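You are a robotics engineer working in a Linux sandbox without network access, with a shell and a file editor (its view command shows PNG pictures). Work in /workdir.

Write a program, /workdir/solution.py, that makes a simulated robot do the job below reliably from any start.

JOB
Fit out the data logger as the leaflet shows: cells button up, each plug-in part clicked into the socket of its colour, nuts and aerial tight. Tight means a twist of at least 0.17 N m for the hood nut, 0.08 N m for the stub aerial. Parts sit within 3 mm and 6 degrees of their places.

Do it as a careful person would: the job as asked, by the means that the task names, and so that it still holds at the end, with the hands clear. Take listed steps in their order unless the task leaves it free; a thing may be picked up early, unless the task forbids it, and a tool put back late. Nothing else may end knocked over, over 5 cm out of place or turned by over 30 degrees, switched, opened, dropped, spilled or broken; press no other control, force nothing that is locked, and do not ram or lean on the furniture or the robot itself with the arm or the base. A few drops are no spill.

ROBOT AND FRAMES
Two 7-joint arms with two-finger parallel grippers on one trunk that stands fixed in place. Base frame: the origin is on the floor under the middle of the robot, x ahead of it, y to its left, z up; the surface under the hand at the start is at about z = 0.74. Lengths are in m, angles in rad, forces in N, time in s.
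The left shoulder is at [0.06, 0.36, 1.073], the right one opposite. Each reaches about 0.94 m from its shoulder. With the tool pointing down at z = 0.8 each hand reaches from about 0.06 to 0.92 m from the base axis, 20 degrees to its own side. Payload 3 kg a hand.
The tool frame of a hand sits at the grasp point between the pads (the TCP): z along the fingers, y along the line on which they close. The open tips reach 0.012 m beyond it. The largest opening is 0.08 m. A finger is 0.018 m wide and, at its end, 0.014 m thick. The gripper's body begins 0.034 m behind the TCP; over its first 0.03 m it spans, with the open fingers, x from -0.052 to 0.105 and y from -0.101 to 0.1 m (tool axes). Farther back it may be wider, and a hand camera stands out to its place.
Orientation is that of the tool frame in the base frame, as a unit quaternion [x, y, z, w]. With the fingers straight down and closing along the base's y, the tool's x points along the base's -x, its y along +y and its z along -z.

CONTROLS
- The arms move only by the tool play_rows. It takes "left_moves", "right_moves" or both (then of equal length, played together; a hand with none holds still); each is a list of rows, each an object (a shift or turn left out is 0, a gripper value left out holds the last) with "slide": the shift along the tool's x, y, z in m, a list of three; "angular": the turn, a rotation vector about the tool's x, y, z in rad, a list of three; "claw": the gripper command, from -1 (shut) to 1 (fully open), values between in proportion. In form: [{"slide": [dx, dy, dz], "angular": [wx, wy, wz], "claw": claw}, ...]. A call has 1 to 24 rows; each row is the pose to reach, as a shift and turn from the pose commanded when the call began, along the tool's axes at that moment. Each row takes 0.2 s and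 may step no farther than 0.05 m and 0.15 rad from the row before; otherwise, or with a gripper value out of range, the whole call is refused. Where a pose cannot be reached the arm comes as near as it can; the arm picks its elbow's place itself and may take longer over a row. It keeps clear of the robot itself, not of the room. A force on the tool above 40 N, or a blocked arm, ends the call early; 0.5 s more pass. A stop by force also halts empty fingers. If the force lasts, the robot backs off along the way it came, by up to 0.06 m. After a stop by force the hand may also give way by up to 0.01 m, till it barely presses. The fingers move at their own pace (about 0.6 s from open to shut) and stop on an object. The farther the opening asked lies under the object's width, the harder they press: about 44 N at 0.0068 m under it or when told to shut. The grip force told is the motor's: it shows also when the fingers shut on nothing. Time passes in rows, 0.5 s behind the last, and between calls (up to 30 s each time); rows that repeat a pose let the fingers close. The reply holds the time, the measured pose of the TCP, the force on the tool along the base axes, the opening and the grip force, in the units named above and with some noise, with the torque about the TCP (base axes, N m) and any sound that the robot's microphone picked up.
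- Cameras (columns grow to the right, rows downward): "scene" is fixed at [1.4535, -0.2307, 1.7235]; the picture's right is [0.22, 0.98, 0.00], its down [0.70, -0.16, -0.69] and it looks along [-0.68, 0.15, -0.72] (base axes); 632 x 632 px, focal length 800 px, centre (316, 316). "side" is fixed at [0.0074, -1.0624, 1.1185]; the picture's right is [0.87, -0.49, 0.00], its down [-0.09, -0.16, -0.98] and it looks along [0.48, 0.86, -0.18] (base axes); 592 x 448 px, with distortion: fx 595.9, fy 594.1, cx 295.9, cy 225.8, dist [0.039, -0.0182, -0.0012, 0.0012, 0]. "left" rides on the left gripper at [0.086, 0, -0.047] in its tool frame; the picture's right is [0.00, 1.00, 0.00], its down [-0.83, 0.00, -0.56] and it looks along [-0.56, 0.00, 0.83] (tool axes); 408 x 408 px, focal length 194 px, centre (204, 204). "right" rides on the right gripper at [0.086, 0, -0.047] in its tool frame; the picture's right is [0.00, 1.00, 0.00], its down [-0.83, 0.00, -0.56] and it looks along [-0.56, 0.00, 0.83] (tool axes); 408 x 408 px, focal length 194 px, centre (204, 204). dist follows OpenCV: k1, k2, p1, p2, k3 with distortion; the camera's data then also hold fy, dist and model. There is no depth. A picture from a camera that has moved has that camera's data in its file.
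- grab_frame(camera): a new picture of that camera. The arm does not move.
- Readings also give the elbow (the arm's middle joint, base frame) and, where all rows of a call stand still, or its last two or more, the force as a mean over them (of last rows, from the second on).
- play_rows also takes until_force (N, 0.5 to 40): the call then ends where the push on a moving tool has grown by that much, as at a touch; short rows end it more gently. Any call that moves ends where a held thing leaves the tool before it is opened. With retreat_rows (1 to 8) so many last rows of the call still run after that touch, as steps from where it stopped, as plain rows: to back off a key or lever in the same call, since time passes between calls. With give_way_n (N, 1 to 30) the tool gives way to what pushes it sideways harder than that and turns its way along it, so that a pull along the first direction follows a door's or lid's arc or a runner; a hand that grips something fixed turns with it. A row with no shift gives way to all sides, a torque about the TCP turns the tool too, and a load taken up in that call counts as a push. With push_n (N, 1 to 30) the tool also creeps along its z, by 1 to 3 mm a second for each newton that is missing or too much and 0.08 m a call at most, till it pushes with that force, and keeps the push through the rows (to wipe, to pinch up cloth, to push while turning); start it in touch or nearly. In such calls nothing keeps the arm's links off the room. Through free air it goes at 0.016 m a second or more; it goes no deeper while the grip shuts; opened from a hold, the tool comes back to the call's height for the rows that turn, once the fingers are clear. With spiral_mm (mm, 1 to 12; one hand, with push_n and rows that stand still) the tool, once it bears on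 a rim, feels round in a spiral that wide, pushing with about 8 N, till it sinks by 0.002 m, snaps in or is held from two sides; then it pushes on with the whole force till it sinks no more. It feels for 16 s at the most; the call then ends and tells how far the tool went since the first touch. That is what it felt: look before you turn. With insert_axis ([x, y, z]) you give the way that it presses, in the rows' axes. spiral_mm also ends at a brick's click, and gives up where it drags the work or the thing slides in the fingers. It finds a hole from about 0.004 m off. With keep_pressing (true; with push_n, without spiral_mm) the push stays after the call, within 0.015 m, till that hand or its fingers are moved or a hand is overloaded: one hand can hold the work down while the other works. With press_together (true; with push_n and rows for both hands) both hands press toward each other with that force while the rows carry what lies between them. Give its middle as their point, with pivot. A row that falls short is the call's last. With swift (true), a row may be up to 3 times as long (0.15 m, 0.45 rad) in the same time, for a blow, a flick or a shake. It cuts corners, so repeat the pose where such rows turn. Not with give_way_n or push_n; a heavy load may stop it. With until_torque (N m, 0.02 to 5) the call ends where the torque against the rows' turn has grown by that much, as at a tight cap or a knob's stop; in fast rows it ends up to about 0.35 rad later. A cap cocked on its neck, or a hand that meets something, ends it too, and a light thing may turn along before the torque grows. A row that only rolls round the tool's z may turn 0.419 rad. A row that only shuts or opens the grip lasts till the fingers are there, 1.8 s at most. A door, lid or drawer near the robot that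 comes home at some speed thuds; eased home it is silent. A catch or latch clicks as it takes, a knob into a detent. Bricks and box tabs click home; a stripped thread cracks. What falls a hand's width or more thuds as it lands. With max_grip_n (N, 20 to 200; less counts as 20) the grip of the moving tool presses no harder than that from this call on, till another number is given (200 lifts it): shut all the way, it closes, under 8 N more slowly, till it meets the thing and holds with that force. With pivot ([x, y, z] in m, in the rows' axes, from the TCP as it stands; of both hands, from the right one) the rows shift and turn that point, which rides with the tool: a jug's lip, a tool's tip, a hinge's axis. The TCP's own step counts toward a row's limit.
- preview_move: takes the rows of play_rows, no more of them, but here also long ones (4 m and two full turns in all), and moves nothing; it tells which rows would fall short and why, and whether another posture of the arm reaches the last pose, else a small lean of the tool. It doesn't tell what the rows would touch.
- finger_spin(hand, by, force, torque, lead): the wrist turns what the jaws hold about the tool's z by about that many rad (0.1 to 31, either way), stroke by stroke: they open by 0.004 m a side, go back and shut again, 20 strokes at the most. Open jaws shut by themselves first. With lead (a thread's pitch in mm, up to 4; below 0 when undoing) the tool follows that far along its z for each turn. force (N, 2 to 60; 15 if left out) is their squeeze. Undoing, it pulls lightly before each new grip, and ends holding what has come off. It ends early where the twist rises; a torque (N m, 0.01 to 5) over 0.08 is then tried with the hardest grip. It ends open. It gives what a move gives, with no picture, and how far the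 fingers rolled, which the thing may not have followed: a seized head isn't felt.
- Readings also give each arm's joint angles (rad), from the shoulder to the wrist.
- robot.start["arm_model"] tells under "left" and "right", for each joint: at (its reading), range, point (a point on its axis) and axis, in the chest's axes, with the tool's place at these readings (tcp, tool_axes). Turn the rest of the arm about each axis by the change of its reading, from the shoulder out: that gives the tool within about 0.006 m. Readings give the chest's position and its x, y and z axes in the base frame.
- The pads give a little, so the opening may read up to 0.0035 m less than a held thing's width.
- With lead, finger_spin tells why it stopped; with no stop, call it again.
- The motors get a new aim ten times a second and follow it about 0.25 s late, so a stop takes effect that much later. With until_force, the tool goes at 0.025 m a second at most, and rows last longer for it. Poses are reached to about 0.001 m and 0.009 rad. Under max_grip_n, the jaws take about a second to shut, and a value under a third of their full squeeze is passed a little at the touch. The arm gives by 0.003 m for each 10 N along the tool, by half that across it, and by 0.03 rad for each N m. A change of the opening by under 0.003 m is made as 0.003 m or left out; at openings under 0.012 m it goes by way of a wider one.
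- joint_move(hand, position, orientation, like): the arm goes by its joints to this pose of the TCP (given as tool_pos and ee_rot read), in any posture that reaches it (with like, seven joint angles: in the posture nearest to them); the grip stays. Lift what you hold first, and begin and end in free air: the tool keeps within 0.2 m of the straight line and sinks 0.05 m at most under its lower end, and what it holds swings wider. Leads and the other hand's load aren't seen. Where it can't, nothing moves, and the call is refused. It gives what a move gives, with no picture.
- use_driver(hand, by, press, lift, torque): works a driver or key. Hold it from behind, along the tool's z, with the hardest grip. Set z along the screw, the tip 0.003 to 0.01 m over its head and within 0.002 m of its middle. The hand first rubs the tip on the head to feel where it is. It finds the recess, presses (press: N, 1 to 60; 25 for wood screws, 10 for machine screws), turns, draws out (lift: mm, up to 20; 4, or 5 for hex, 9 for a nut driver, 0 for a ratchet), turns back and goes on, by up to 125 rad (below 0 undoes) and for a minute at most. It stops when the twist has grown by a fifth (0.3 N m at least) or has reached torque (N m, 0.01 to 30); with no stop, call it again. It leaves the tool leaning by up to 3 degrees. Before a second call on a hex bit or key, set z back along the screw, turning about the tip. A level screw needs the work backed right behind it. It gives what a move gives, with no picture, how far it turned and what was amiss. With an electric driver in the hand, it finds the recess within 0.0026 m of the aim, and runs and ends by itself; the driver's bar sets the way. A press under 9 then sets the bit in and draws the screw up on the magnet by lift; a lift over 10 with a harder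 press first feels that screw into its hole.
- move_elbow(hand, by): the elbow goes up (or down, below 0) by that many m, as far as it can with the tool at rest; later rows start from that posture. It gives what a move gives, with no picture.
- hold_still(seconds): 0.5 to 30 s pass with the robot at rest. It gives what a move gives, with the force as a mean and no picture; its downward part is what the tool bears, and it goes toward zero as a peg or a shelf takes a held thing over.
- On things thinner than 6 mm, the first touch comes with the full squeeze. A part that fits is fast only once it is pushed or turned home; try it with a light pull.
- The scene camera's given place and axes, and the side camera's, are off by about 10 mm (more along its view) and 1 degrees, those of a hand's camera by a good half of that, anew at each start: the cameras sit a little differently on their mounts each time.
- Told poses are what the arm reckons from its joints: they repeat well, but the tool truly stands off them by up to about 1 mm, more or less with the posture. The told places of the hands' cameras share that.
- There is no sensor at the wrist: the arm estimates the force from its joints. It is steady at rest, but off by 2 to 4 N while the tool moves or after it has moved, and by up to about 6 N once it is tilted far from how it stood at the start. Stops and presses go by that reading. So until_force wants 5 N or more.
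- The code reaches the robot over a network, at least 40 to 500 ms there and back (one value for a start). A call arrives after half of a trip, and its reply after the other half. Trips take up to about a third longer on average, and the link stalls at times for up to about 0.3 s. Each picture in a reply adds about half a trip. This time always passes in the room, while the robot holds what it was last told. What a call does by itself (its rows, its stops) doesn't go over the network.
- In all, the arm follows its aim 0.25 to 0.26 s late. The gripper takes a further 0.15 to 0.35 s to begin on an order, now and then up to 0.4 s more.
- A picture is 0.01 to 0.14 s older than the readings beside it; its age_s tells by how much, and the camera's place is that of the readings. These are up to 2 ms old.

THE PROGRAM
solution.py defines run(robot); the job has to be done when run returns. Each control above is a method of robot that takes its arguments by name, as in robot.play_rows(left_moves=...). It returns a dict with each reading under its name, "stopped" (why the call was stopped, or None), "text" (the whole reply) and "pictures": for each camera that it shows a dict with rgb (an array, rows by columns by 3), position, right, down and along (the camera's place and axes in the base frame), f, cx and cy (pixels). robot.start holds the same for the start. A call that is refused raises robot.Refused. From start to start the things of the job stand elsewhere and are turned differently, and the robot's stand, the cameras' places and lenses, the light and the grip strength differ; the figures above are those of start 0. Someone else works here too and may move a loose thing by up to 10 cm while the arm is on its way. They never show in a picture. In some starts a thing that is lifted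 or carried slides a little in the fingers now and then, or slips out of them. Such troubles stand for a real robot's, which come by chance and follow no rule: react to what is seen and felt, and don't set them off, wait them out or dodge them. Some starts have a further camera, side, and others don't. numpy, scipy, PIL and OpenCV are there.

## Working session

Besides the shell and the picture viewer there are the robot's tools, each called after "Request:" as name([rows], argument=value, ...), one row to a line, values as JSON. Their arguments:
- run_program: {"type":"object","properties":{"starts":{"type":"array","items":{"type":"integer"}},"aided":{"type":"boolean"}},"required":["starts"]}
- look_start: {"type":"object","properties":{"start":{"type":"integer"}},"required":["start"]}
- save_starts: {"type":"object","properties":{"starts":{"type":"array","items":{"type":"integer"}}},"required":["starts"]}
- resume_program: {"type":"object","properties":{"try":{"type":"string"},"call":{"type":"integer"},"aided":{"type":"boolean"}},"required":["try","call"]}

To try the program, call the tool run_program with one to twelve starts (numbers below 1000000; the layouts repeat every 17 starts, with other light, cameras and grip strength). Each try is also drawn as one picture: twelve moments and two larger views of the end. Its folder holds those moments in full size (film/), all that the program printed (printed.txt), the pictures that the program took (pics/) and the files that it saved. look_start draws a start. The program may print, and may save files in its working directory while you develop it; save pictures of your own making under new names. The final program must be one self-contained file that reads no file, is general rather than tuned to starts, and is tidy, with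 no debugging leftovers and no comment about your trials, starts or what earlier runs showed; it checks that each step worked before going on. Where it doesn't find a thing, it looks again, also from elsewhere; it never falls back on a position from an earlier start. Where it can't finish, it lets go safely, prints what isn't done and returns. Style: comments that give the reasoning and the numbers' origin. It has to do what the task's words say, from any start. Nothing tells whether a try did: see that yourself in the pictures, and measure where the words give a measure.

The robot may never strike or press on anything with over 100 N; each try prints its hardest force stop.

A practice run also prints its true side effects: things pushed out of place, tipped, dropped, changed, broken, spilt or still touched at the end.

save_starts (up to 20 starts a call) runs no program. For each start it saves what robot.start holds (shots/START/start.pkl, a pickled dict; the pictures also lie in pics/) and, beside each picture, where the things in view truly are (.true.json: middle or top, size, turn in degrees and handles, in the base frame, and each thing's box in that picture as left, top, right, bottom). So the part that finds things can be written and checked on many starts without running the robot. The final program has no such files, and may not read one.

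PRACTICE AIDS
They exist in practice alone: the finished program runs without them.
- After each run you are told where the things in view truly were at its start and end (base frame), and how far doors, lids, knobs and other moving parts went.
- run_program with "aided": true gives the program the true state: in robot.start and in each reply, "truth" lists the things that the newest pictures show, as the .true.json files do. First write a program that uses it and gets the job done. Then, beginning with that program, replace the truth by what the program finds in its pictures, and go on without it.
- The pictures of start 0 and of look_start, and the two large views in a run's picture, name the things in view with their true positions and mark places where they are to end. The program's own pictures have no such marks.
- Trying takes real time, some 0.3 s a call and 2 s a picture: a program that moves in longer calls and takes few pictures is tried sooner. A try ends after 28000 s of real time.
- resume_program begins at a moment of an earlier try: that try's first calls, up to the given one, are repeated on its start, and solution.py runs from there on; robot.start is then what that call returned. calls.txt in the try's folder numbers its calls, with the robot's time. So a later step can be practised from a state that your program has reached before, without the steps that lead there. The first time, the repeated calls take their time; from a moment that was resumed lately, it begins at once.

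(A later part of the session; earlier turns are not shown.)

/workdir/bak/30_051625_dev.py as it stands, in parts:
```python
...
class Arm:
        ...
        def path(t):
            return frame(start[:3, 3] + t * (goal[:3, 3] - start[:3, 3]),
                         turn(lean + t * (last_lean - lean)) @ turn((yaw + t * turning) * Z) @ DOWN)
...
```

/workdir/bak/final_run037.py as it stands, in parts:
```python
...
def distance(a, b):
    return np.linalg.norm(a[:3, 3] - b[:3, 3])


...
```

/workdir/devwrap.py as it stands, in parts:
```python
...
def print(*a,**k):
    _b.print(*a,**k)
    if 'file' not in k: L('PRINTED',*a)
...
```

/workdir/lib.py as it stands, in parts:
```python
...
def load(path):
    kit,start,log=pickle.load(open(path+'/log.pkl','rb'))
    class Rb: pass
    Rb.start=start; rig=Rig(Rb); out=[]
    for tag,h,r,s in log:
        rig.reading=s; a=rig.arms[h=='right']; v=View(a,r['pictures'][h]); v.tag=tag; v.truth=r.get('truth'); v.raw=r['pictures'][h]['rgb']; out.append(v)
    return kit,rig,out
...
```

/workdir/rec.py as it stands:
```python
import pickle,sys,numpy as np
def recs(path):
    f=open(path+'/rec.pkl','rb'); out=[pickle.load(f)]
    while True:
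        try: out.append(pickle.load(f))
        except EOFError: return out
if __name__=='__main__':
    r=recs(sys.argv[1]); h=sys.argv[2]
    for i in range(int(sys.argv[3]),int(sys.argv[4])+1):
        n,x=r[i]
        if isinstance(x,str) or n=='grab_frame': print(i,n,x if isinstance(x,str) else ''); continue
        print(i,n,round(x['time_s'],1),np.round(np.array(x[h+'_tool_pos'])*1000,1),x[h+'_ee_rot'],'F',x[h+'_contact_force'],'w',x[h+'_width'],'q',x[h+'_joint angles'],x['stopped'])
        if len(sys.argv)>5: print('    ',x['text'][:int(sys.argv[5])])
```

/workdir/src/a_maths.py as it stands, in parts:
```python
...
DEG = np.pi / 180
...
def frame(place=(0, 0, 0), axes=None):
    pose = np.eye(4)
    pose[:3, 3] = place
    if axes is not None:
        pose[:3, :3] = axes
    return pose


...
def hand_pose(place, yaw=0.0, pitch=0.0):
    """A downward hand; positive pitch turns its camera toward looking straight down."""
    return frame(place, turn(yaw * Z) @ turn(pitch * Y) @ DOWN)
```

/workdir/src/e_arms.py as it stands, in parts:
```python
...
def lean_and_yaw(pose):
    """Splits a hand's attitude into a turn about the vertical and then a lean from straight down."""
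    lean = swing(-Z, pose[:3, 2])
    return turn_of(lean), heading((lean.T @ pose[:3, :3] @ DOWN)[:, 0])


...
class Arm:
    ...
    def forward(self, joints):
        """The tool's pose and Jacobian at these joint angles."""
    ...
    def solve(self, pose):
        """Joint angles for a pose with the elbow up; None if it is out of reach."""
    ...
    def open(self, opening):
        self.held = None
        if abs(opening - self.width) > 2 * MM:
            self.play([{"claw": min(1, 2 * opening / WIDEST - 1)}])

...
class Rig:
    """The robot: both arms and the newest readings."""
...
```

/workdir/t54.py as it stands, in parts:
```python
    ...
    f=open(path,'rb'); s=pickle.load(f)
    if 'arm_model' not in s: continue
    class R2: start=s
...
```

```bash
cd /workdir && sed -i "s/    if 'arm_model' not in s: continue/    if 'arm_model' not in s or 'left' not in s['pictures']: continue/" t54.py && time python t54.py
```

```text
goal guess [[ 493.08  731.11]
 [-303.17  -94.52]
 [-815.45 1005.08]]
6005 swings
5 mm: sideways 56 lower 32
10 mm: sideways 20 lower 3
20 mm: sideways 3 lower 2
40 mm: sideways 0 lower 0
end posture off by >0.1,0.3: 47 0
34 -0 dq 0.92 end 0.05 020_start60 640 right [ 472.6 -216.   787.9]
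31 0 dq 0.82 end 0.02 028_start128 660 right [ 473.1 -217.6  788.7]
26 -3 dq 0.29 end 0.01 020_start56 980 right [609.8 201.5 892.5]
19 -2 dq 0.24 end 0.00 020_start51 949 right [610.1 199.9 896.3]
19 -3 dq 0.27 end 0.01 020_start64 1045 left [ 658.8 -119.6  892.6]
17 -4 dq 0.28 end 0.02 019_start40 870 right [660.  101.3 908.4]
16 -4 dq 0.28 end 0.02 028_start125 823 right [659.1 100.5 909. ]
14 -4 dq 0.30 end 0.02 028_start128 768 right [609.1 152.4 894.3]
14 -4 dq 0.25 end 0.02 028_start108 969 right [660.7 100.5 895.8]
14 -28 dq 1.00 end 0.04 035_start112 214 left [477.   49.4 846. ]
14 -4 dq 0.29 end 0.02 020_start60 748 right [608.6 151.5 894.6]
13 -5 dq 0.35 end 0.00 028_start127 727 right [609.   99.5 907. ]
13 -6 dq 0.37 end 0.00 028_start130 1076 left [609.4 201.1 893.7]
12 -5 dq 0.31 end 0.01 028_start130 1154 right [612.   90.8 951.8]
12 -8 dq 0.37 end 0.00 019_start37 777 left [610.5 102.2 892.9]
12 -9 dq 0.39 end 0.01 020_start66 1129 left [659.2 200.7 891.6]
12 -5 dq 0.33 end 0.00 020_start62 990 left [609.5 201.3 892.7]
10 -8 dq 0.36 end 0.01 020_start56 1056 right [609.1  89.5 941.9]
10 -11 dq 0.98 end 0.24 028_start129 104 left [477.4  51.9 845.5]
10 -7 dq 0.35 end 0.00 028_start112 977 left [659.5 202.6 892.5]
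10 -7 dq 0.33 end 0.01 028_start129 1086 left [658.9 201.  891.1]
10 -2 dq 0.22 end 0.03 020_start64 989 right [659.2 101.2 904.8]
10 -8 dq 0.34 end 0.01 020_start62 1067 right [609.5  89.6 943.8]
9 -4 dq 0.26 end 0.01 020_start63 1078 left [709.7  39.5 941.9]
9 -4 dq 0.25 end 0.01 019_start48 1073 left [709.7  40.2 942.6]

10 -11 dq 0.98 end 0.24 028_start129 104 left [477.4  51.9 845.5]
0 0 dq 0.02 end 0.20 028_start128 324 right [ 402.5 -204.1  780.2]
0 0 dq 0.07 end 0.19 028_start127 422 right [ 435.4 -294.7  777.6]
0 0 dq 0.05 end 0.18 028_start128 652 right [ 508.3 -275.5  835.9]
0 0 dq 0.05 end 0.17 020_start58 558 right [ 520.8 -224.6  819.9]
0 0 dq 0.01 end 0.17 019_start35 1227 left [572.7  72.2 844.2]
0 0 dq 0.01 end 0.17 028_start128 690 left [571.7  21.7 844.7]
0 0 dq 0.04 end 0.17 020_start60 299 right [ 402.5 -203.2  779.2]
0 0 dq 0.01 end 0.16 020_start51 872 left [572.2  73.1 845.8]
0 0 dq 0.01 end 0.15 020_start62 883 left [573.9  73.8 843.7]
real	0m18.224s
user	0m17.711s
sys	0m0.464s
```

```bash
cd /workdir && cat > t55.py <<'E'
from lib import *
st=pickle.load(open('shots/180/start.pkl','rb'))
class Rb: start=st
rig=Rig(Rb); a=rig.arms[0]
print(np.array(st['arm_model']['left']['range']).T)
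q0=np.array([2.004, 1.248, -1.403, 2.499, 2.147, 1.466, -2.224])
qs=np.array([0.901, 0.764, -0.311, 1.716, 0.398, 0.559, -0.709])
p0=frame([0.462,0.0505,0.8461],Rotation.from_quat([0.681,0.653,-0.186,0.273]).as_matrix())
n0=a.solve(p0)
q1=a.solve(hand_pose((0.696,0.05,0.835),-45*DEG))
for t in np.linspace(0,1,11):
    A=a.forward(q0+t*(q1-q0))[0]; B=a.forward(n0+t*(q1-n0))[0]
    print(round(t,1),A[:3,3]*1000,A[:3,2],'|',B[:3,3]*1000,B[:3,2])
print(a.forward(qs)[0][:3,2], lean_and_yaw(a.forward(qs)[0])[1]/DEG)
E
python t55.py; python rec.py runs/035_start112 left 198 216 | cut -c1-230; echo; python rec.py runs/028_start129 left 90 106 | cut -c1-230
```

```text
[[-2.86 -1.73 -2.86  0.1  -2.86 -0.58 -3.65]
 [ 2.86  1.73  2.86  3.04  2.86  3.12  2.08]]
0.0 [461.86  50.02 845.78] [ 0.1  -0.62 -0.78] | [461.65  50.6  846.  ] [ 0.1  -0.61 -0.78]
0.1 [453.27  81.71 780.28] [-0.06 -0.46 -0.88] | [487.49  33.03 850.14] [ 0.06 -0.62 -0.78]
0.2 [439.81 105.8  731.63] [-0.22 -0.33 -0.92] | [511.54  18.94 852.92] [ 0.01 -0.61 -0.8 ]
0.3 [428.89 119.66 698.22] [-0.36 -0.21 -0.91] | [534.25   8.64 854.17] [-0.03 -0.58 -0.82]
0.4 [426.49 122.85 677.82] [-0.46 -0.12 -0.88] | [556.13   2.37 853.84] [-0.07 -0.53 -0.84]
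0.5 [436.73 116.4  668.82] [-0.51 -0.04 -0.86] | [577.7    0.27 852.03] [-0.09 -0.48 -0.87]
0.6 [461.9  102.44 671.08] [-0.51  0.02 -0.86] | [599.47   2.37 849.01] [-0.1  -0.4  -0.91]
0.7 [502.59  84.17 686.1 ] [-0.45  0.05 -0.89] | [621.9    8.62 845.19] [-0.1  -0.32 -0.94]
0.8 [557.64  65.87 716.59] [-0.35  0.05 -0.94] | [645.33  18.85 841.13] [-0.08 -0.22 -0.97]
0.9 [623.88  52.72 765.51] [-0.2   0.03 -0.98] | [669.98  32.78 837.49] [-0.05 -0.11 -0.99]
1.0 [695.94  50.03 835.01] [ 0. -0. -1.] | [695.94  50.03 835.01] [ 0. -0. -1.]
[ 0.13 -0.1  -0.99] -61.51275327721286
198 play_rows 327.2 [ 340.   470.1 1000. ] [-0.001, 1.0, 0.002, 0.001] F [-0.3, 0.9, 1.2] w 0.0799 q [-0.372, -0.724, -0.003, 2.92, -0.005, 0.942, -0.368] None
199 play_rows 329.0 [340.  470.1 999.9] [-0.001, 1.0, 0.002, 0.001] F [-0.2, 0.8, 1.3] w 0.0374 q [-0.372, -0.723, -0.003, 2.92, -0.005, 0.942, -0.368] None
200 joint_move 332.4 [477.  135.5 842.2] [0.653, 0.683, -0.27, 0.184] F [0.0, 0.1, 1.7] w 0.0374 q [0.312, 0.255, 0.049, 2.443, 1.199, 0.695, -2.22] None
201 play_rows 333.9 [477.   45.7 843.5] [0.653, 0.683, -0.271, 0.181] F [-2.1, 0.7, 0.6] w 0.0374 q [0.41, 0.33, 0.143, 2.335, 1.253, 0.6, -2.1] None
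202 hold_still 335.1 [476.9  46.2 843.4] [0.653, 0.683, -0.271, 0.183] F [-2.4, 0.7, 0.7] w 0.0374 q [0.408, 0.328, 0.143, 2.337, 1.255, 0.602, -2.103] None
203 grab_frame 
204 hold_still 336.5 [476.9  46.2 843.4] [0.653, 0.683, -0.271, 0.183] F [-2.4, 0.7, 0.9] w 0.0374 q [0.408, 0.328, 0.143, 2.337, 1.255, 0.602, -2.103] None
205 grab_frame 
206 play_rows 339.2 [474.1  32.1 824.4] [0.652, 0.684, -0.269, 0.186] F [-2.0, 1.5, 0.3] w 0.0374 q [-0.052, 0.471, 0.649, 2.33, 1.108, 0.382, -2.051] None
207 play_rows 341.4 [472.2  18.8 806.7] [0.652, 0.684, -0.269, 0.186] F [-1.7, 0.5, 2.0] w 0.0374 q [-0.335, 0.709, 0.929, 2.36, 0.649, 0.155, -1.751] None
208 play_rows 342.7 [472.3  18.8 806.7] [0.652, 0.684, -0.269, 0.186] F [-1.1, 0.2, 1.9] w 0.0247 q [-0.335, 0.709, 0.929, 2.358, 0.649, 0.155, -1.752] None
209 play_rows 343.9 [472.   18.7 806.5] [0.652, 0.684, -0.27, 0.185] F [-1.4, 0.3, 2.0] w 0.0247 q [-0.333, 0.709, 0.929, 2.36, 0.649, 0.155, -1.752] None
210 play_rows 345.3 [477.3  49.1 846. ] [0.652, 0.684, -0.27, 0.185] F [-2.1, -1.4, -1.5] w 0.0247 q [-0.483, 0.571, 1.016, 2.419, 0.663, 0.271, -1.745] None
211 play_rows 346.8 [477.2  49.  846.1] [0.652, 0.684, -0.269, 0.186] F [-1.8, -1.0, -1.3] w 0.0247 q [-0.483, 0.571, 1.016, 2.419, 0.663, 0.271, -1.745] None
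212 play_rows 348.2 [477.3  49.3 846.1] [0.652, 0.684, -0.269, 0.186] F [-1.8, -1.0, -1.5] w 0.0247 q [-0.483, 0.571, 1.016, 2.419, 0.663, 0.269, -1.745] None
213 joint_move 351.7 [477.   49.4 846. ] [0.652, 0.684, -0.269, 0.186] F [-1.5, 0.6, -0.9] w 0.0247 q [-0.483, 0.571, 1.018, 2.421, 0.663, 0.269, -1.747] None
214 joint_move 354.5 [695.6  50.1 835. ] [0.502, 0.865, 0.0, 0.001] F [-0.8, -0.1, -0.5] w 0.0254 q [0.421, 0.777, 0.038, 1.538, -0.035, 0.827, -0.578] None
215 hold_still 355.7 [695.4  50.1 835. ] [0.502, 0.865, -0.001, 0.0] F [-1.2, -0.2, -0.6] w 0.0254 q [0.421, 0.777, 0.04, 1.538, -0.035, 0.827, -0.579] None
216 grab_frame 

90 joint_move 163.8 [477.1 138.1 841.8] [0.652, 0.685, -0.27, 0.183] F [0.7, 2.6, -0.1] w 0.0381 q [0.297, 0.255, 0.059, 2.447, 1.192, 0.693, -2.217] None
91 play_rows 165.2 [477.1  47.7 841.3] [0.655, 0.682, -0.271, 0.181] F [1.9, 1.9, 0.5] w 0.0381 q [0.394, 0.335, 0.154, 2.335, 1.248, 0.599, -2.105] None
92 hold_still 166.3 [477.   48.2 841.4] [0.654, 0.682, -0.271, 0.182] F [2.1, 1.6, 0.6] w 0.0381 q [0.393, 0.333, 0.154, 2.337, 1.251, 0.599, -2.108] None
93 grab_frame 
94 hold_still 167.5 [477.   48.2 841.4] [0.654, 0.682, -0.271, 0.182] F [2.1, 1.6, 0.6] w 0.0381 q [0.393, 0.333, 0.154, 2.337, 1.251, 0.599, -2.108] None
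95 grab_frame 
96 play_rows 169.9 [474.   34.6 824.4] [0.654, 0.681, -0.272, 0.185] F [0.8, 1.3, 0.7] w 0.0381 q [0.075, 0.433, 0.511, 2.323, 1.18, 0.452, -2.098] None
97 play_rows 172.3 [471.9  22.1 806.1] [0.653, 0.684, -0.266, 0.187] F [1.1, 1.5, 0.2] w 0.0381 q [-0.326, 0.695, 0.922, 2.361, 0.696, 0.155, -1.794] None
98 play_rows 173.5 [472.   22.1 806.1] [0.653, 0.685, -0.265, 0.188] F [1.1, 1.5, 0.2] w 0.0246 q [-0.328, 0.696, 0.923, 2.361, 0.698, 0.154, -1.794] None
99 play_rows 174.4 [471.9  22.1 805.9] [0.653, 0.684, -0.266, 0.187] F [1.0, 1.6, 0.1] w 0.0246 q [-0.326, 0.696, 0.922, 2.361, 0.698, 0.154, -1.794] None
100 play_rows 175.8 [476.5  51.8 846. ] [0.653, 0.684, -0.266, 0.187] F [0.1, 0.4, -0.4] w 0.0246 q [-0.471, 0.552, 1.007, 2.424, 0.714, 0.271, -1.785] None
101 play_rows 177.3 [477.1  52.8 845.8] [0.653, 0.685, -0.265, 0.188] F [-0.4, 0.1, -0.1] w 0.0246 q [-0.473, 0.552, 1.005, 2.424, 0.712, 0.271, -1.787] None
102 play_rows 178.6 [477.   53.1 845.8] [0.653, 0.685, -0.265, 0.188] F [-0.8, -0.2, -0.2] w 0.0246 q [-0.473, 0.552, 1.007, 2.424, 0.712, 0.271, -1.787] None
103 joint_move 182.1 [477.4  51.9 845.5] [0.653, 0.685, -0.265, 0.188] F [0.6, 1.9, -0.1] w 0.0246 q [-0.469, 0.553, 1.004, 2.423, 0.71, 0.271, -1.785] None
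104 joint_move 184.3 [629.8 121.3 812.4] [0.49, 0.866, -0.071, 0.068] F [-0.6, 0.2, -0.1] w 0.0 q [0.166, 0.581, 0.215, 2.035, 0.11, 0.429, -0.787] stopped (left hand): the held thing left the tool; the commanded pose is now the m
105 hold_still 185.9 [629.4 120.8 812.8] [0.49, 0.866, -0.072, 0.069] F [-0.3, 1.3, -0.1] w 0.0 q [0.164, 0.579, 0.216, 2.037, 0.112, 0.428, -0.789] None
106 play_rows 187.6 [629.6 120.5 812.7] [0.49, 0.866, -0.072, 0.069] F [-0.2, 1.3, 0.0] w 0.0801 q [0.164, 0.579, 0.216, 2.037, 0.112, 0.428, -0.789] None
```

```bash
cd /workdir && cat > t56.py <<'E'
# after which calls did things leave the fingers? (check_grip holds still for 1 s, a look for 0.5 s)
import glob,os,sys
for d in sorted(glob.glob('runs/0*')):
    if int(d[5:8]) not in (21,22,23,30,34,36,37,38) and not (len(sys.argv)>1 and d[5:8] in sys.argv): continue
    if len(sys.argv)>1 and d[5:8] not in sys.argv: continue
    if not os.path.exists(d+'/calls.txt'): continue
    L=[l.split() for l in open(d+'/calls.txt')]
    ev=[l.strip().split(':')[0] for l in open(d+'/printed.txt') if 'left the fingers' in l or 'twisted' in l]
    code=''.join({'play_rows':'P','grab_frame':'G','joint_move':'J','hold_still':'H','finger_spin':'S','move_elbow':'E'}[l[3]] for l in L)
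    hits=[i for i in range(1,len(L)-1) if code[i]=='H' and code[i+1]!='G']
    for k,i in enumerate(hits):
        pre=code[max(0,i-16):i]
        print(d[5:],i+1,ev[k] if len(ev)==len(hits) else ev,pre,'<< swing after hand-over' if 'GHGPPPPPP' in pre and 'G' not in pre.split('GHGPPPPPP')[-1] else '')
E
python t56.py
cat > solution.py <<'E'
def run(robot):
    r = robot.start
    for by in (0.3, 0.3, 0.3):
        r = robot.move_elbow(hand="left", by=by)
        print(r["time_s"], r["left_tool_pos"], r["left_joint angles"], r["left_elbow"], r["left_width"], r["stopped"])
        print(r["text"].split("chest axes")[-1][:400])
E
```

```text
021_start102 188 cell 4 PJPHGJHGPJHGPPPP 
021_start102 247 cell 4 JHGJHGPJHGPPPPPJ 
021_start108 107 cell 1 HGJHGJHGPJHGPPPP 
021_start108 276 cell 4 JHGJHGPJHGPPPPPJ 
022_start110 423 red plug GJHGJHGPJHGPPPPJ 
022_start112 123 cell 1 PJPHGHGPPPPPPPJJ << swing after hand-over
022_start112 228 cell 2 GJHGJHGPJHGPPPPP 
022_start114 135 cell 1 HGJHGJHGPJHGPPPP 
022_start114 722 radio module JHGJHGJPJHGPPPPJ 
022_start116 234 cell 3 GJHGPPJPHGPPPPPJ 
022_start116 550 white plug GJHGJPJHGPPPPJPJ 
023_start122 143 cell 3 HGPJPHGPJHGPPPPP 
023_start123 257 circuit board GJHGJHGPJHGPPPPP 
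030_start146 106 cell 1 PJPHGHGPPPPPPPJJ << swing after hand-over
030_start147 102 cell 1 JHGJHGPJHGPPPPPJ 
034_start150 159 cell 2 GJHGJHGPJHGPPPPP 
034_start153 487 yellow plug PHGJHGPJHGPPPPPJ 
034_start155 190 cell 2 JHGJHGPJHGPPPPPJ 
034_start155 449 cell 3 HGJHGJHGPJHGPPPP 
034_start157 97 cell 1 JHGJHGJPJHGPPPPP 
034_start157 130 cell 1 PHGJHGPJHGPPPPPJ 
036_start159 178 cell 4 PHGJHGPJHGPPPPPJ 
036_start159 585 red plug GJHGJHGPJHGPPPPP 
036_start160 271 circuit board HGJHGJHGPJHGPPPP 
036_start160 348 circuit board JHGJHGPJHGPPPPPJ 
036_start161 186 cell 4 HGJHGJHGPJHGPPPP 
036_start161 857 aerial PJPHGHGPPPPPPPJJ << swing after hand-over
036_start166 539 radio module PPPJPJPHGHGPPPPP 
036_start169 183 cell 4 JHGJHGPPJPHGPPPP 
037_start170 586 radio module GJHGPJHGPPPPPPJJ 
037_start170 663 radio module PJPHGJHGPJHGPPPP 
037_start171 155 cell 3 JHGJHGPJHGPPPPPJ 
037_start171 236 cell 4 PJPHGJHGPJHGPPPP 
037_start171 985 aerial JHGJHGPJHGPPPPPJ 
037_start174 212 cell 4 GJHGJHGPJHGPPPPJ 
038_start179 112 cell 2 JHGJHGPJHGPPPPPJ 
038_start182 568 radio module JHGJHGPJHGPPPPPJ 
038_start182 683 radio module JHGJHGJPJHGPPPPJ 
038_start182 950 nut 1 JHGJHGPJHGPPPPPJ 
038_start184 276 cell 4 GJHGJHGJPJHGPPPP 
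038_start185 617 memory module GJHGJHGPJHGPPPPP 
038_start185 962 aerial GJHGJHGPJHGPPPPP 
```

Request:
resume_program(try="038_start180", call=229)

```text
start 180: the program ran to its end; ended at 380 s after 3 calls; force stops 0; side effects: logger cell is still touched; picture: runs/042_start180/film.png
truly, at the start (base frame, m): lithium cell middle [0.801, -0.049, 0.775], turned -1.0 degrees; lithium cell middle [0.736, -0.069, 0.775], turned -79.0 degrees; lithium cell middle [0.874, -0.165, 0.765], turned -134.0 degrees; lithium cell middle [0.844, -0.312, 0.753], turned -8.0 degrees; desiccant canister middle [0.773, -0.245, 0.768], turned 86.0 degrees; circuit board middle [0.807, 0.09, 0.768], turned -90.0 degrees; logger hood middle [0.685, 0.322, 0.797], turned 175.0 degrees; terminal plug middle [0.518, -0.279, 0.746], turned 45.0 degrees; terminal plug middle [0.54, -0.165, 0.756], turned -91.0 degrees; terminal plug middle [0.64, -0.12, 0.763], turned -90.0 degrees; terminal plug middle [0.615, -0.117, 0.756], turned -81.0 degrees; blade fuse middle [0.558, -0.088, 0.756], turned 0.0 degrees; memory module middle [0.611, -0.282, 0.746], turned -72.0 degrees; radio module middle [0.68, -0.119, 0.756], turned -36.0 degrees; hood nut middle [0.714, -0.265, 0.76], turned 167.0 degrees; hood nut middle [0.732, -0.181, 0.76], turned 30.0 degrees
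truly, at the end (base frame, m): lithium cell middle [0.696, 0.129, 0.784], turned 36.0 degrees; lithium cell middle [0.695, 0.17, 0.784], turned -50.0 degrees; lithium cell middle [0.696, 0.089, 0.784], turned -68.0 degrees; lithium cell middle [0.464, 0.038, 0.829], turned -168.0 degrees; desiccant canister middle [0.773, -0.245, 0.768], turned 86.0 degrees; circuit board middle [0.807, 0.09, 0.768], turned -90.0 degrees; logger hood middle [0.685, 0.322, 0.797], turned 175.0 degrees; terminal plug middle [0.518, -0.279, 0.746], turned 45.0 degrees; terminal plug middle [0.54, -0.165, 0.756], turned -92.0 degrees; terminal plug middle [0.64, -0.12, 0.763], turned -90.0 degrees; terminal plug middle [0.615, -0.117, 0.756], turned -81.0 degrees; blade fuse middle [0.558, -0.088, 0.756], turned 0.0 degrees; memory module middle [0.611, -0.282, 0.746], turned -72.0 degrees; radio module middle [0.68, -0.119, 0.756], turned -36.0 degrees; hood nut middle [0.714, -0.265, 0.76], turned 167.0 degrees; hood nut middle [0.732, -0.181, 0.76], turned 30.0 degrees
377.8 [0.4619, 0.0507, 0.8466] [0.792, 0.272, -0.164, 2.419, 1.714, 0.492, -2.564] [0.1841, 0.253, 1.3561] 0.0247 None
: [[1.0, 0.0, 0.0], [0.0, 1.0, 0.0], [0.0, 0.0, 1.0]]
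378.7 [0.4618, 0.0507, 0.8462] [0.796, 0.272, -0.166, 2.419, 1.714, 0.494, -2.564] [0.184, 0.253, 1.355] 0.0247 None
: [[1.0, 0.0, 0.0], [0.0, 1.0, 0.0], [0.0, 0.0, 1.0]]
379.7 [0.4618, 0.0507, 0.8462] [0.796, 0.272, -0.166, 2.419, 1.714, 0.494, -2.564] [0.184, 0.253, 1.355] 0.0247 None
: [[1.0, 0.0, 0.0], [0.0, 1.0, 0.0], [0.0, 0.0, 1.0]]
```

```bash
cd /workdir && cp bak/final_run037.py solution.py && cat devwrap.py && cat > t57.py <<'E'
# mismatch between true and assumed posture at swing starts, by size and by joint
from lib import *
import glob,collections
rows=[]
for path in sorted(glob.glob('runs/0[1234]*/rec.pkl')):
    if int(path[5:8])<int(sys.argv[1]): continue
    f=open(path,'rb'); s=pickle.load(f)
    if 'arm_model' not in s or 'left' not in s['pictures']: continue
    class R2: start=s
    rg=Rig(R2); prev=s; i=0
    while True:
        try: n,x=pickle.load(f)
        except Exception: break
        i+=1
        if isinstance(x,str) or n=='grab_frame': continue
        if n in('joint_move','move_elbow'):
            for arm in rg.arms:
                q0=np.array(prev[arm.name+'_joint angles']); q1=np.array(x[arm.name+'_joint angles'])
                if abs(q1-q0).max()<0.03: continue
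                rg.reading=prev; p0=arm.pose; n0=arm.solve(p0)
                if n=='move_elbow':
                    rg.reading=x; print('elbow',path[5:-8],i,arm.name,'before %.2f after %.2f'%(abs(n0-q0).max(),abs(n0-q1).max()),'tool moved %.1f'%(distance(p0,arm.pose)*1000),x['stopped']); continue
                rows.append((abs(n0-q0).max() if n0 is not None else -1,path[5:-8],i,arm.name,p0[:3,3]*1000,q0-n0 if n0 is not None else None))
        prev=x
d=np.array([r[0] for r in rows]); print(len(d),'unsolved',(d<0).sum(),[(t,int((d>t).sum())) for t in (0.1,0.2,0.25,0.3,0.4,0.5,0.7)])
for r in sorted(rows,key=lambda r:-r[0])[:int(sys.argv[2])]: print('%.2f'%r[0],*r[1:])
E
python t57.py 19 32
```

```text
# ================= development harness (not part of the final program)
import pickle, time as _time, traceback, os
np.set_printoptions(precision=1, suppress=True, linewidth=200)
class _D: robot=None; truth=None; log=None; calls=0; job=None; pics=0; t=0; rec=[]
def L(*a): print(f'[{_D.t:6.1f} c{_D.calls} p{_D.pics}]',*a,file=_D.log,flush=True)
_KN={'lithium cell':CELL,'desiccant canister':CANISTER,'blade fuse':MODULES[2],'memory module':MODULES[1],'radio module':MODULES[0],'hood nut':NUT,'circuit board':BOARD,'logger hood':HOOD}
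def _err(p):
    if not _D.truth or not hasattr(p,'kind'): return ''
    c=[t for t in _D.truth if _KN.get(t['name']) is p.kind or (t['name']=='terminal plug' and p.kind in PLUGS)]
    if not c: return ''
    mid=carry(p.pose,p.shape.middle); t=min(c,key=lambda t:np.linalg.norm(t['centre']-mid))
    return f" ERR {(mid-t['centre'])*1000} tilt {angle_between(p.pose[:3,2],Z)/DEG:.0f}/{t['tilt']}"
def _d6(d): return np.r_[d[:3]*1000,d[3:]/DEG]
class _Proxy:
    def __init__(s,r): s._r=r; s.start=r.start; s.Refused=r.Refused
    def __getattr__(s,n):
        f=getattr(s._r,n)
        def g(**k):
            _D.calls+=1
            try: r=f(**k)
            except s._r.Refused as e: L('REFUSED',n,str(e)[:300]); L('   args',k); pickle.dump((n,str(e)),_D.recf); raise
            rr={a:b for a,b in r.items() if a not in('pictures',)}
            if n=='grab_frame':
                _D.pics+=1; _D.truth=r.get('truth')
                rr['pictures']={c:{**p,'rgb':cv2.imencode('.png',np.asarray(p['rgb']))[1]} for c,p in r['pictures'].items() if c==k['camera']}
            else: _D.t=r['time_s']
            _D.rec.append((n,rr)); pickle.dump((n,rr),_D.recf); _D.recf.flush()
            extra=[l for l in r['text'].split('\n') if any(w in l for w in('heard','went since','rolled','felt','short','note'))]
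            opts={a:b for a,b in k.items() if not a.endswith('_moves') and a not in('seconds','camera','max_grip_n','insert_axis','position','orientation','like')}
            if r['stopped'] or extra or (opts and list(opts) not in(['until_force'],['hand'])):
                h=k.get('hand') or ('left' if 'left_moves' in k else 'right')
                L('   call',n,opts,'->',r['stopped'],extra,np.array(r[h+'_tool_pos'])*1000,'F',r[h+'_contact_force'],'w',r[h+'_width'])
            return r
        return g
def _wrap(cls,name,after=None,before=None):
    f=getattr(cls,name)
    def g(self,*a,**k):
        pre=before(self,*a,**k) if before else None
        try: r=f(self,*a,**k)
        except Trouble as e:
            if not getattr(e,'seen',0): e.seen=1; L('TROUBLE in',name,':',e)
            raise
        if after: after(self,r,pre,*a,**k)
        return r
    setattr(cls,name,g)
def _pl(p):
    if p.arm is None: return 'NONE'
    g=p.grasp; l,y=lean_and_yaw(g.pose)
    return f'{g.part.name} {p.arm.name} {p.role} cost {p.cost:.1f}/{g.cost:.1f} yaw {y/DEG:.0f} lean {np.linalg.norm(l)/DEG:.0f} w {g.width*1000:.0f}/{g.opening*1000:.0f} at {g.pose[:3,3]*1000}'
def _pp(p): return f'{p.name} {p.place*1000} q {getattr(p,"quality",0):.2f}{_err(p)}'
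_wrap(Search,'track',lambda s,r,pre,p,sh,tu,axes=np.eye(3):L('   track',p.name,'moved',_d6(np.kron(np.eye(2),axes).T@difference(p.pose,pre)),f'q {p.quality:.2f}',_err(p)),lambda s,p,*a,**k:p.pose)
_wrap(Workshop,'inspect',lambda s,r,pre,p:L('  inspect',len(r),_pp(p),'moved',round(distance(pre,p.pose)*1000,1)),lambda s,p:p.pose)
_wrap(Workshop,'survey',lambda s,r,pre,*a:pre and L('  survey missing',[k.name for k in s.missing()]),lambda s,*a:s.missing())
_wrap(Search,'find',lambda s,r,pre,k,m,reach,ph=None:ph is not None and [L('  found',len(r),'of',len(k),'in',len(s.views),'views')]+[L('     ' if len(k)>5 else '  +',_pp(p)) for p in r])
_wrap(Workshop,'calibrate',lambda s,r,pre,a:L('  calibrate',a.name,len(r),difference(a.mount,a.told_mount)*1000,s.base.place*1000))
_wrap(Job,'pick',None,lambda s,a,g,v:L('  pick',_pl(_D.plans.get(id(g)))))
_D.plans={}
_wrap(Job,'plan',lambda s,r,pre,*a:_D.plans.__setitem__(id(r.grasp),r))
_wrap(Job,'hand_over',lambda s,r,pre,*a:L('  handed over w',r.width))
_wrap(Job,'park',lambda s,r,pre,a:L('  parked',_pp(s.loose[-1])))
_wrap(Arm,'push',lambda a,r,pre,g,f:L('  push: before',pre,'after',(a.pose-g)[:3,3]*1000,'click' if a.rig.clicks>_D.clicks else ''),lambda a,g,f:(a.pose-g)[:3,3]*1000)
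_wrap(Job,'insert',lambda s,r,pre,a,st,g:L('  inserted',r,(a.pose-g)[:3,3]*1000),lambda s,a,st,g:setattr(_D,'clicks',s.rig.clicks))
_wrap(Job,'confirm',lambda s,r,pre,st:L('  FITTED',st.name))
for _n in('fit','tighten','fetch','drive_home','recheck'): _wrap(Job,_n)
_wrap(Job,'press_corner',lambda s,r,pre,e:L('  hood corner',e,round(r*1000,1)))
_wrap(Job,'press_hood',lambda s,r,pre:L('  hood home',r))
_wrap(Arm,'jiggle',lambda a,r,pre:L('  jiggle moved',(a.pose-pre)[:3,3]*1000),lambda a:a.pose)
for _n in('travel','seek_gone'): _wrap(Workshop,_n)
_KINDS=[s.kind for s in STEPS]; _D.clicks=0
def _snap(j):
    L('STEP',j.todo[0].name,f'cpu {_time.process_time():.0f}'); _D.job=j
    if j.seating: return
    if os.path.exists('/workdir/stop.txt') and len(j.fitted)>=int(open('/workdir/stop.txt').read()): raise KeyboardInterrupt
    st=dict(base=j.base.pose,loose=[(_KINDS.index(p.kind),p.pose,p.moves) for p in j.loose],fitted=[(_KINDS.index(p.kind),p.pose,0) for p in j.fitted],steps=[STEPS.index(p.step) for p in j.fitted],
            arms=[{k:v for k,v in a.__dict__.items() if k not in('rig','held')} for a in j.arms],calls=_D.calls,reading={k:v for k,v in j.rig.reading.items() if k!='pictures'})
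    pickle.dump(st,open(f'state{_D.calls:04}.pkl','wb'))
_wrap(Job,'advance',None,_snap)
def _restore(robot,st):
    j=Job.__new__(Job); j.rig=Rig.__new__(Rig); j.rig.robot=robot; j.rig.reading=st['reading']; j.arms=j.rig.arms=[Arm.__new__(Arm) for _ in range(2)]
    for a,d in zip(j.arms,st['arms']): a.__dict__.update(d); a.rig=j.rig; a.held=None
    j.base=Thing(BASE,st['base']); j.doubted=j.seating=None; j.gone=[]; j.phantoms=[]; j.failures=[]; j.rig.clicks=0
    def mk(i,p,m): q=Part(_KINDS[i],p); q.moves=m; return q
    j.loose=[mk(*x) for x in st['loose']]; j.fitted=[mk(*x) for x in st['fitted']]; j.jolted=False
    for p,i in zip(j.fitted,st.get('steps',range(17))): p.step=STEPS[i]
    return j
import builtins as _b
def print(*a,**k):
    _b.print(*a,**k)
    if 'file' not in k: L('PRINTED',*a)
# development: lets go of a carried part on purpose, to practise the recovery. drops.json: {start: {step name: share of the last swing}}
_D.drops={}; _D.aiming=False
_aim=Job.aim
def _aim2(self,arm,step):
    _D.aiming=step.name
    try: return _aim(self,arm,step)
    finally: _D.aiming=None
Job.aim=_aim2
_swing=Arm.swing_to
def _swing2(self,goal):
    if self.held and _D.aiming in _D.drops:
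        t=_D.drops.pop(_D.aiming); q=self.solve(self.pose)
        q=self.read('joint angles') if q is None else q
        _swing(self,self.forward(q+t*(self.solve(goal)-q))[0]); L('  TEST DROP',self.held.name,self.pose[:3,3]*1000)
        self.rig.robot.play_rows(**{self.name+'_moves':[{'claw':min(1,2*(self.width+0.008)/WIDEST-1)},{},{}]})
        self.play([{'claw':-1}])
    _swing(self,goal)
Arm.swing_to=_swing2
_ch=Job.check_hold
def _ch2(self,arm,views,also=()):
    if also and arm.held.kind in (CELL,CANISTER) and _D.drops.get('handover',0)>0:
        _D.drops['handover']-=1; L('  TEST DROP',arm.held.name,arm.pose[:3,3]*1000)
        self.rig.robot.play_rows(**{arm.name+'_moves':[{'claw':min(1,2*(arm.width+0.008)/WIDEST-1)},{},{}]})
        arm.play([{'claw':-1}])
    return _ch(self,arm,views,also)
Job.check_hold=_ch2
_run=run
def run(robot):
    import json,re
    _D.log=open('log.txt','w'); _D.recf=open('rec.pkl','wb')
    pickle.dump({k:v for k,v in robot.start.items()},_D.recf)
    n=re.findall(r'start(\d+)',os.getcwd())[-1]
    if os.path.exists('/workdir/drops.json'): _D.drops=json.load(open('/workdir/drops.json')).get(n,{})
    robot=_Proxy(robot)
    try:
        if robot.start.get('time_s',1)>0:
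            st=pickle.load(open('/workdir/resume.pkl','rb')); _D.calls=st['calls']; j=_restore(robot,st)
            j.rig.call('hold_still',seconds=0.5)
            if os.path.exists('/workdir/hook.py'): exec(open('/workdir/hook.py').read(),dict(globals(),j=j))
            else:
                try:
                    while j.todo: j.persist(j.advance)
                except Trouble as e: print('gave up',e)
                j.clear_hands()
        else: _run(robot)
    except BaseException:
        L(traceback.format_exc()); print('CRASH',traceback.format_exc()[-300:])
    L('END',f'cpu {_time.process_time():.0f}')
6005 unsolved 6 [(0.1, 316), (0.2, 64), (0.25, 53), (0.3, 33), (0.4, 5), (0.5, 5), (0.7, 5)]
1.00 035_start112 214 left [477.   49.4 846. ] [-1.    0.25  0.99  0.08 -0.63 -0.36  0.38]
0.98 028_start129 104 left [477.4  51.9 845.5] [-0.98  0.24  0.97  0.08 -0.59 -0.35  0.35]
0.94 028_start112 113 left [478.2  52.4 845.6] [-0.94  0.21  0.94  0.07 -0.52 -0.33  0.3 ]
0.92 020_start60 640 right [ 472.6 -216.   787.9] [-0.1   0.02 -0.07 -0.12 -0.92  0.04  0.77]
0.82 028_start128 660 right [ 473.1 -217.6  788.7] [-0.02  0.02 -0.15 -0.08 -0.82  0.02  0.69]
0.39 020_start66 1129 left [659.2 200.7 891.6] [-0.37  0.03  0.39 -0.01 -0.25  0.02  0.16]
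0.39 020_start51 1018 left [609.5 -20.4 893.9] [-0.34  0.04  0.39 -0.01 -0.28  0.03  0.17]
0.38 019_start41 1007 right [611.1  51.5 903.6] [-0.32  0.04  0.38 -0.01 -0.28  0.02  0.17]
0.37 019_start37 777 left [610.5 102.2 892.9] [-0.36  0.03  0.37 -0.   -0.23  0.01  0.15]
0.37 028_start130 1076 left [609.4 201.1 893.7] [-0.36  0.02  0.37 -0.   -0.19  0.01  0.13]
0.36 020_start56 1056 right [609.1  89.5 941.9] [-0.28  0.04  0.36 -0.01 -0.25  0.02  0.14]
0.35 019_start33 760 right [609.6 100.8 893.3] [-0.28  0.04  0.35 -0.01 -0.29  0.03  0.15]
0.35 028_start128 854 left [609.8  40.3 943.7] [-0.32  0.02  0.35 -0.   -0.18  0.01  0.12]
0.35 028_start126 868 right [608.8  52.5 893. ] [-0.3   0.03  0.35 -0.   -0.27  0.02  0.16]
0.35 028_start112 977 left [659.5 202.6 892.5] [-0.33  0.03  0.35 -0.   -0.22  0.02  0.14]
0.35 028_start127 727 right [609.   99.5 907. ] [-0.27  0.03  0.35 -0.01 -0.27  0.02  0.14]
0.35 020_start60 833 left [609.9  41.1 941.3] [-0.32  0.02  0.35 -0.   -0.19  0.01  0.12]
0.34 028_start127 814 left [610.   -9.2 940.9] [-0.3   0.03  0.34 -0.   -0.2   0.01  0.12]
0.34 019_start41 1092 left [609.4 -58.8 943. ] [-0.28  0.03  0.34 -0.01 -0.23  0.01  0.13]
0.34 020_start62 1067 right [609.5  89.6 943.8] [-0.27  0.03  0.34 -0.   -0.24  0.01  0.13]
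0.34 028_start126 998 left [608.4 -59.5 940.9] [-0.28  0.03  0.34 -0.01 -0.22  0.02  0.13]
0.34 020_start58 1029 left [609.2 -60.4 941.1] [-0.28  0.03  0.34 -0.01 -0.22  0.01  0.13]
0.33 028_start129 1086 left [658.9 201.  891.1] [-0.31  0.02  0.33 -0.   -0.21  0.01  0.14]
0.33 019_start35 1417 left [610.3  89.4 942.4] [-0.31  0.02  0.33 -0.   -0.15  0.01  0.1 ]
0.33 020_start62 990 left [609.5 201.3 892.7] [-0.33  0.02  0.33 -0.01 -0.17  0.01  0.12]
0.33 020_start51 1125 left [609.2  89.2 943.6] [-0.3   0.02  0.33 -0.   -0.15  0.01  0.1 ]
0.32 019_start37 913 right [609.   -7.6 941.7] [-0.28  0.02  0.32 -0.   -0.18  0.01  0.11]
0.31 019_start33 846 left [609.5 -10.8 946.4] [-0.27  0.02  0.31 -0.01 -0.18  0.02  0.11]
0.31 020_start66 1171 right [659.2 -21.3 900.2] [-0.26  0.03  0.31 -0.   -0.23  0.02  0.14]
0.31 020_start58 942 right [609.6  51.  894.8] [-0.27  0.03  0.31 -0.01 -0.24  0.02  0.14]
0.31 028_start108 1056 left [659.8  -9.1 941.7] [-0.25  0.03  0.31 -0.01 -0.21  0.01  0.12]
0.31 028_start130 1154 right [612.   90.8 951.8] [-0.23  0.03  0.31 -0.01 -0.21  0.02  0.11]
```

```bash
cd /workdir && python - <<'E'
import cv2,glob,json,numpy as np
d='runs/038_start183/'
fs=sorted(glob.glob(d+'pics/*.png'),key=lambda f:int(f.split('/')[-1].split('_')[0]))
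L=[l.split() for l in open(d+'calls.txt')]
grabs=[l for l in L if l[3]=='grab_frame']
spins=[int(l[0]) for l in L if l[3]=='finger_spin']; print(spins)
fs=[f for f in fs if not f.split('/')[-1].startswith('000')]
ims=[]
for f,g in zip(fs,grabs):
    if spins[7]<int(g[0])<spins[8]:
        im=cv2.resize(cv2.imread(f)[::-1,::-1],(260,260),interpolation=cv2.INTER_AREA)
        cv2.putText(im,g[0]+' '+f.split('_')[-1][0],(5,20),0,0.6,(0,0,255),2); ims.append(im)
n=7
print(len(ims))
while len(ims)%n: ims.append(ims[0]*0)
cv2.imwrite('v/a.png',np.vstack([np.hstack(ims[i:i+n]) for i in range(0,len(ims),n)]))
E
```

```text
[690, 692, 694, 696, 746, 748, 750, 752, 959, 961]
50
```

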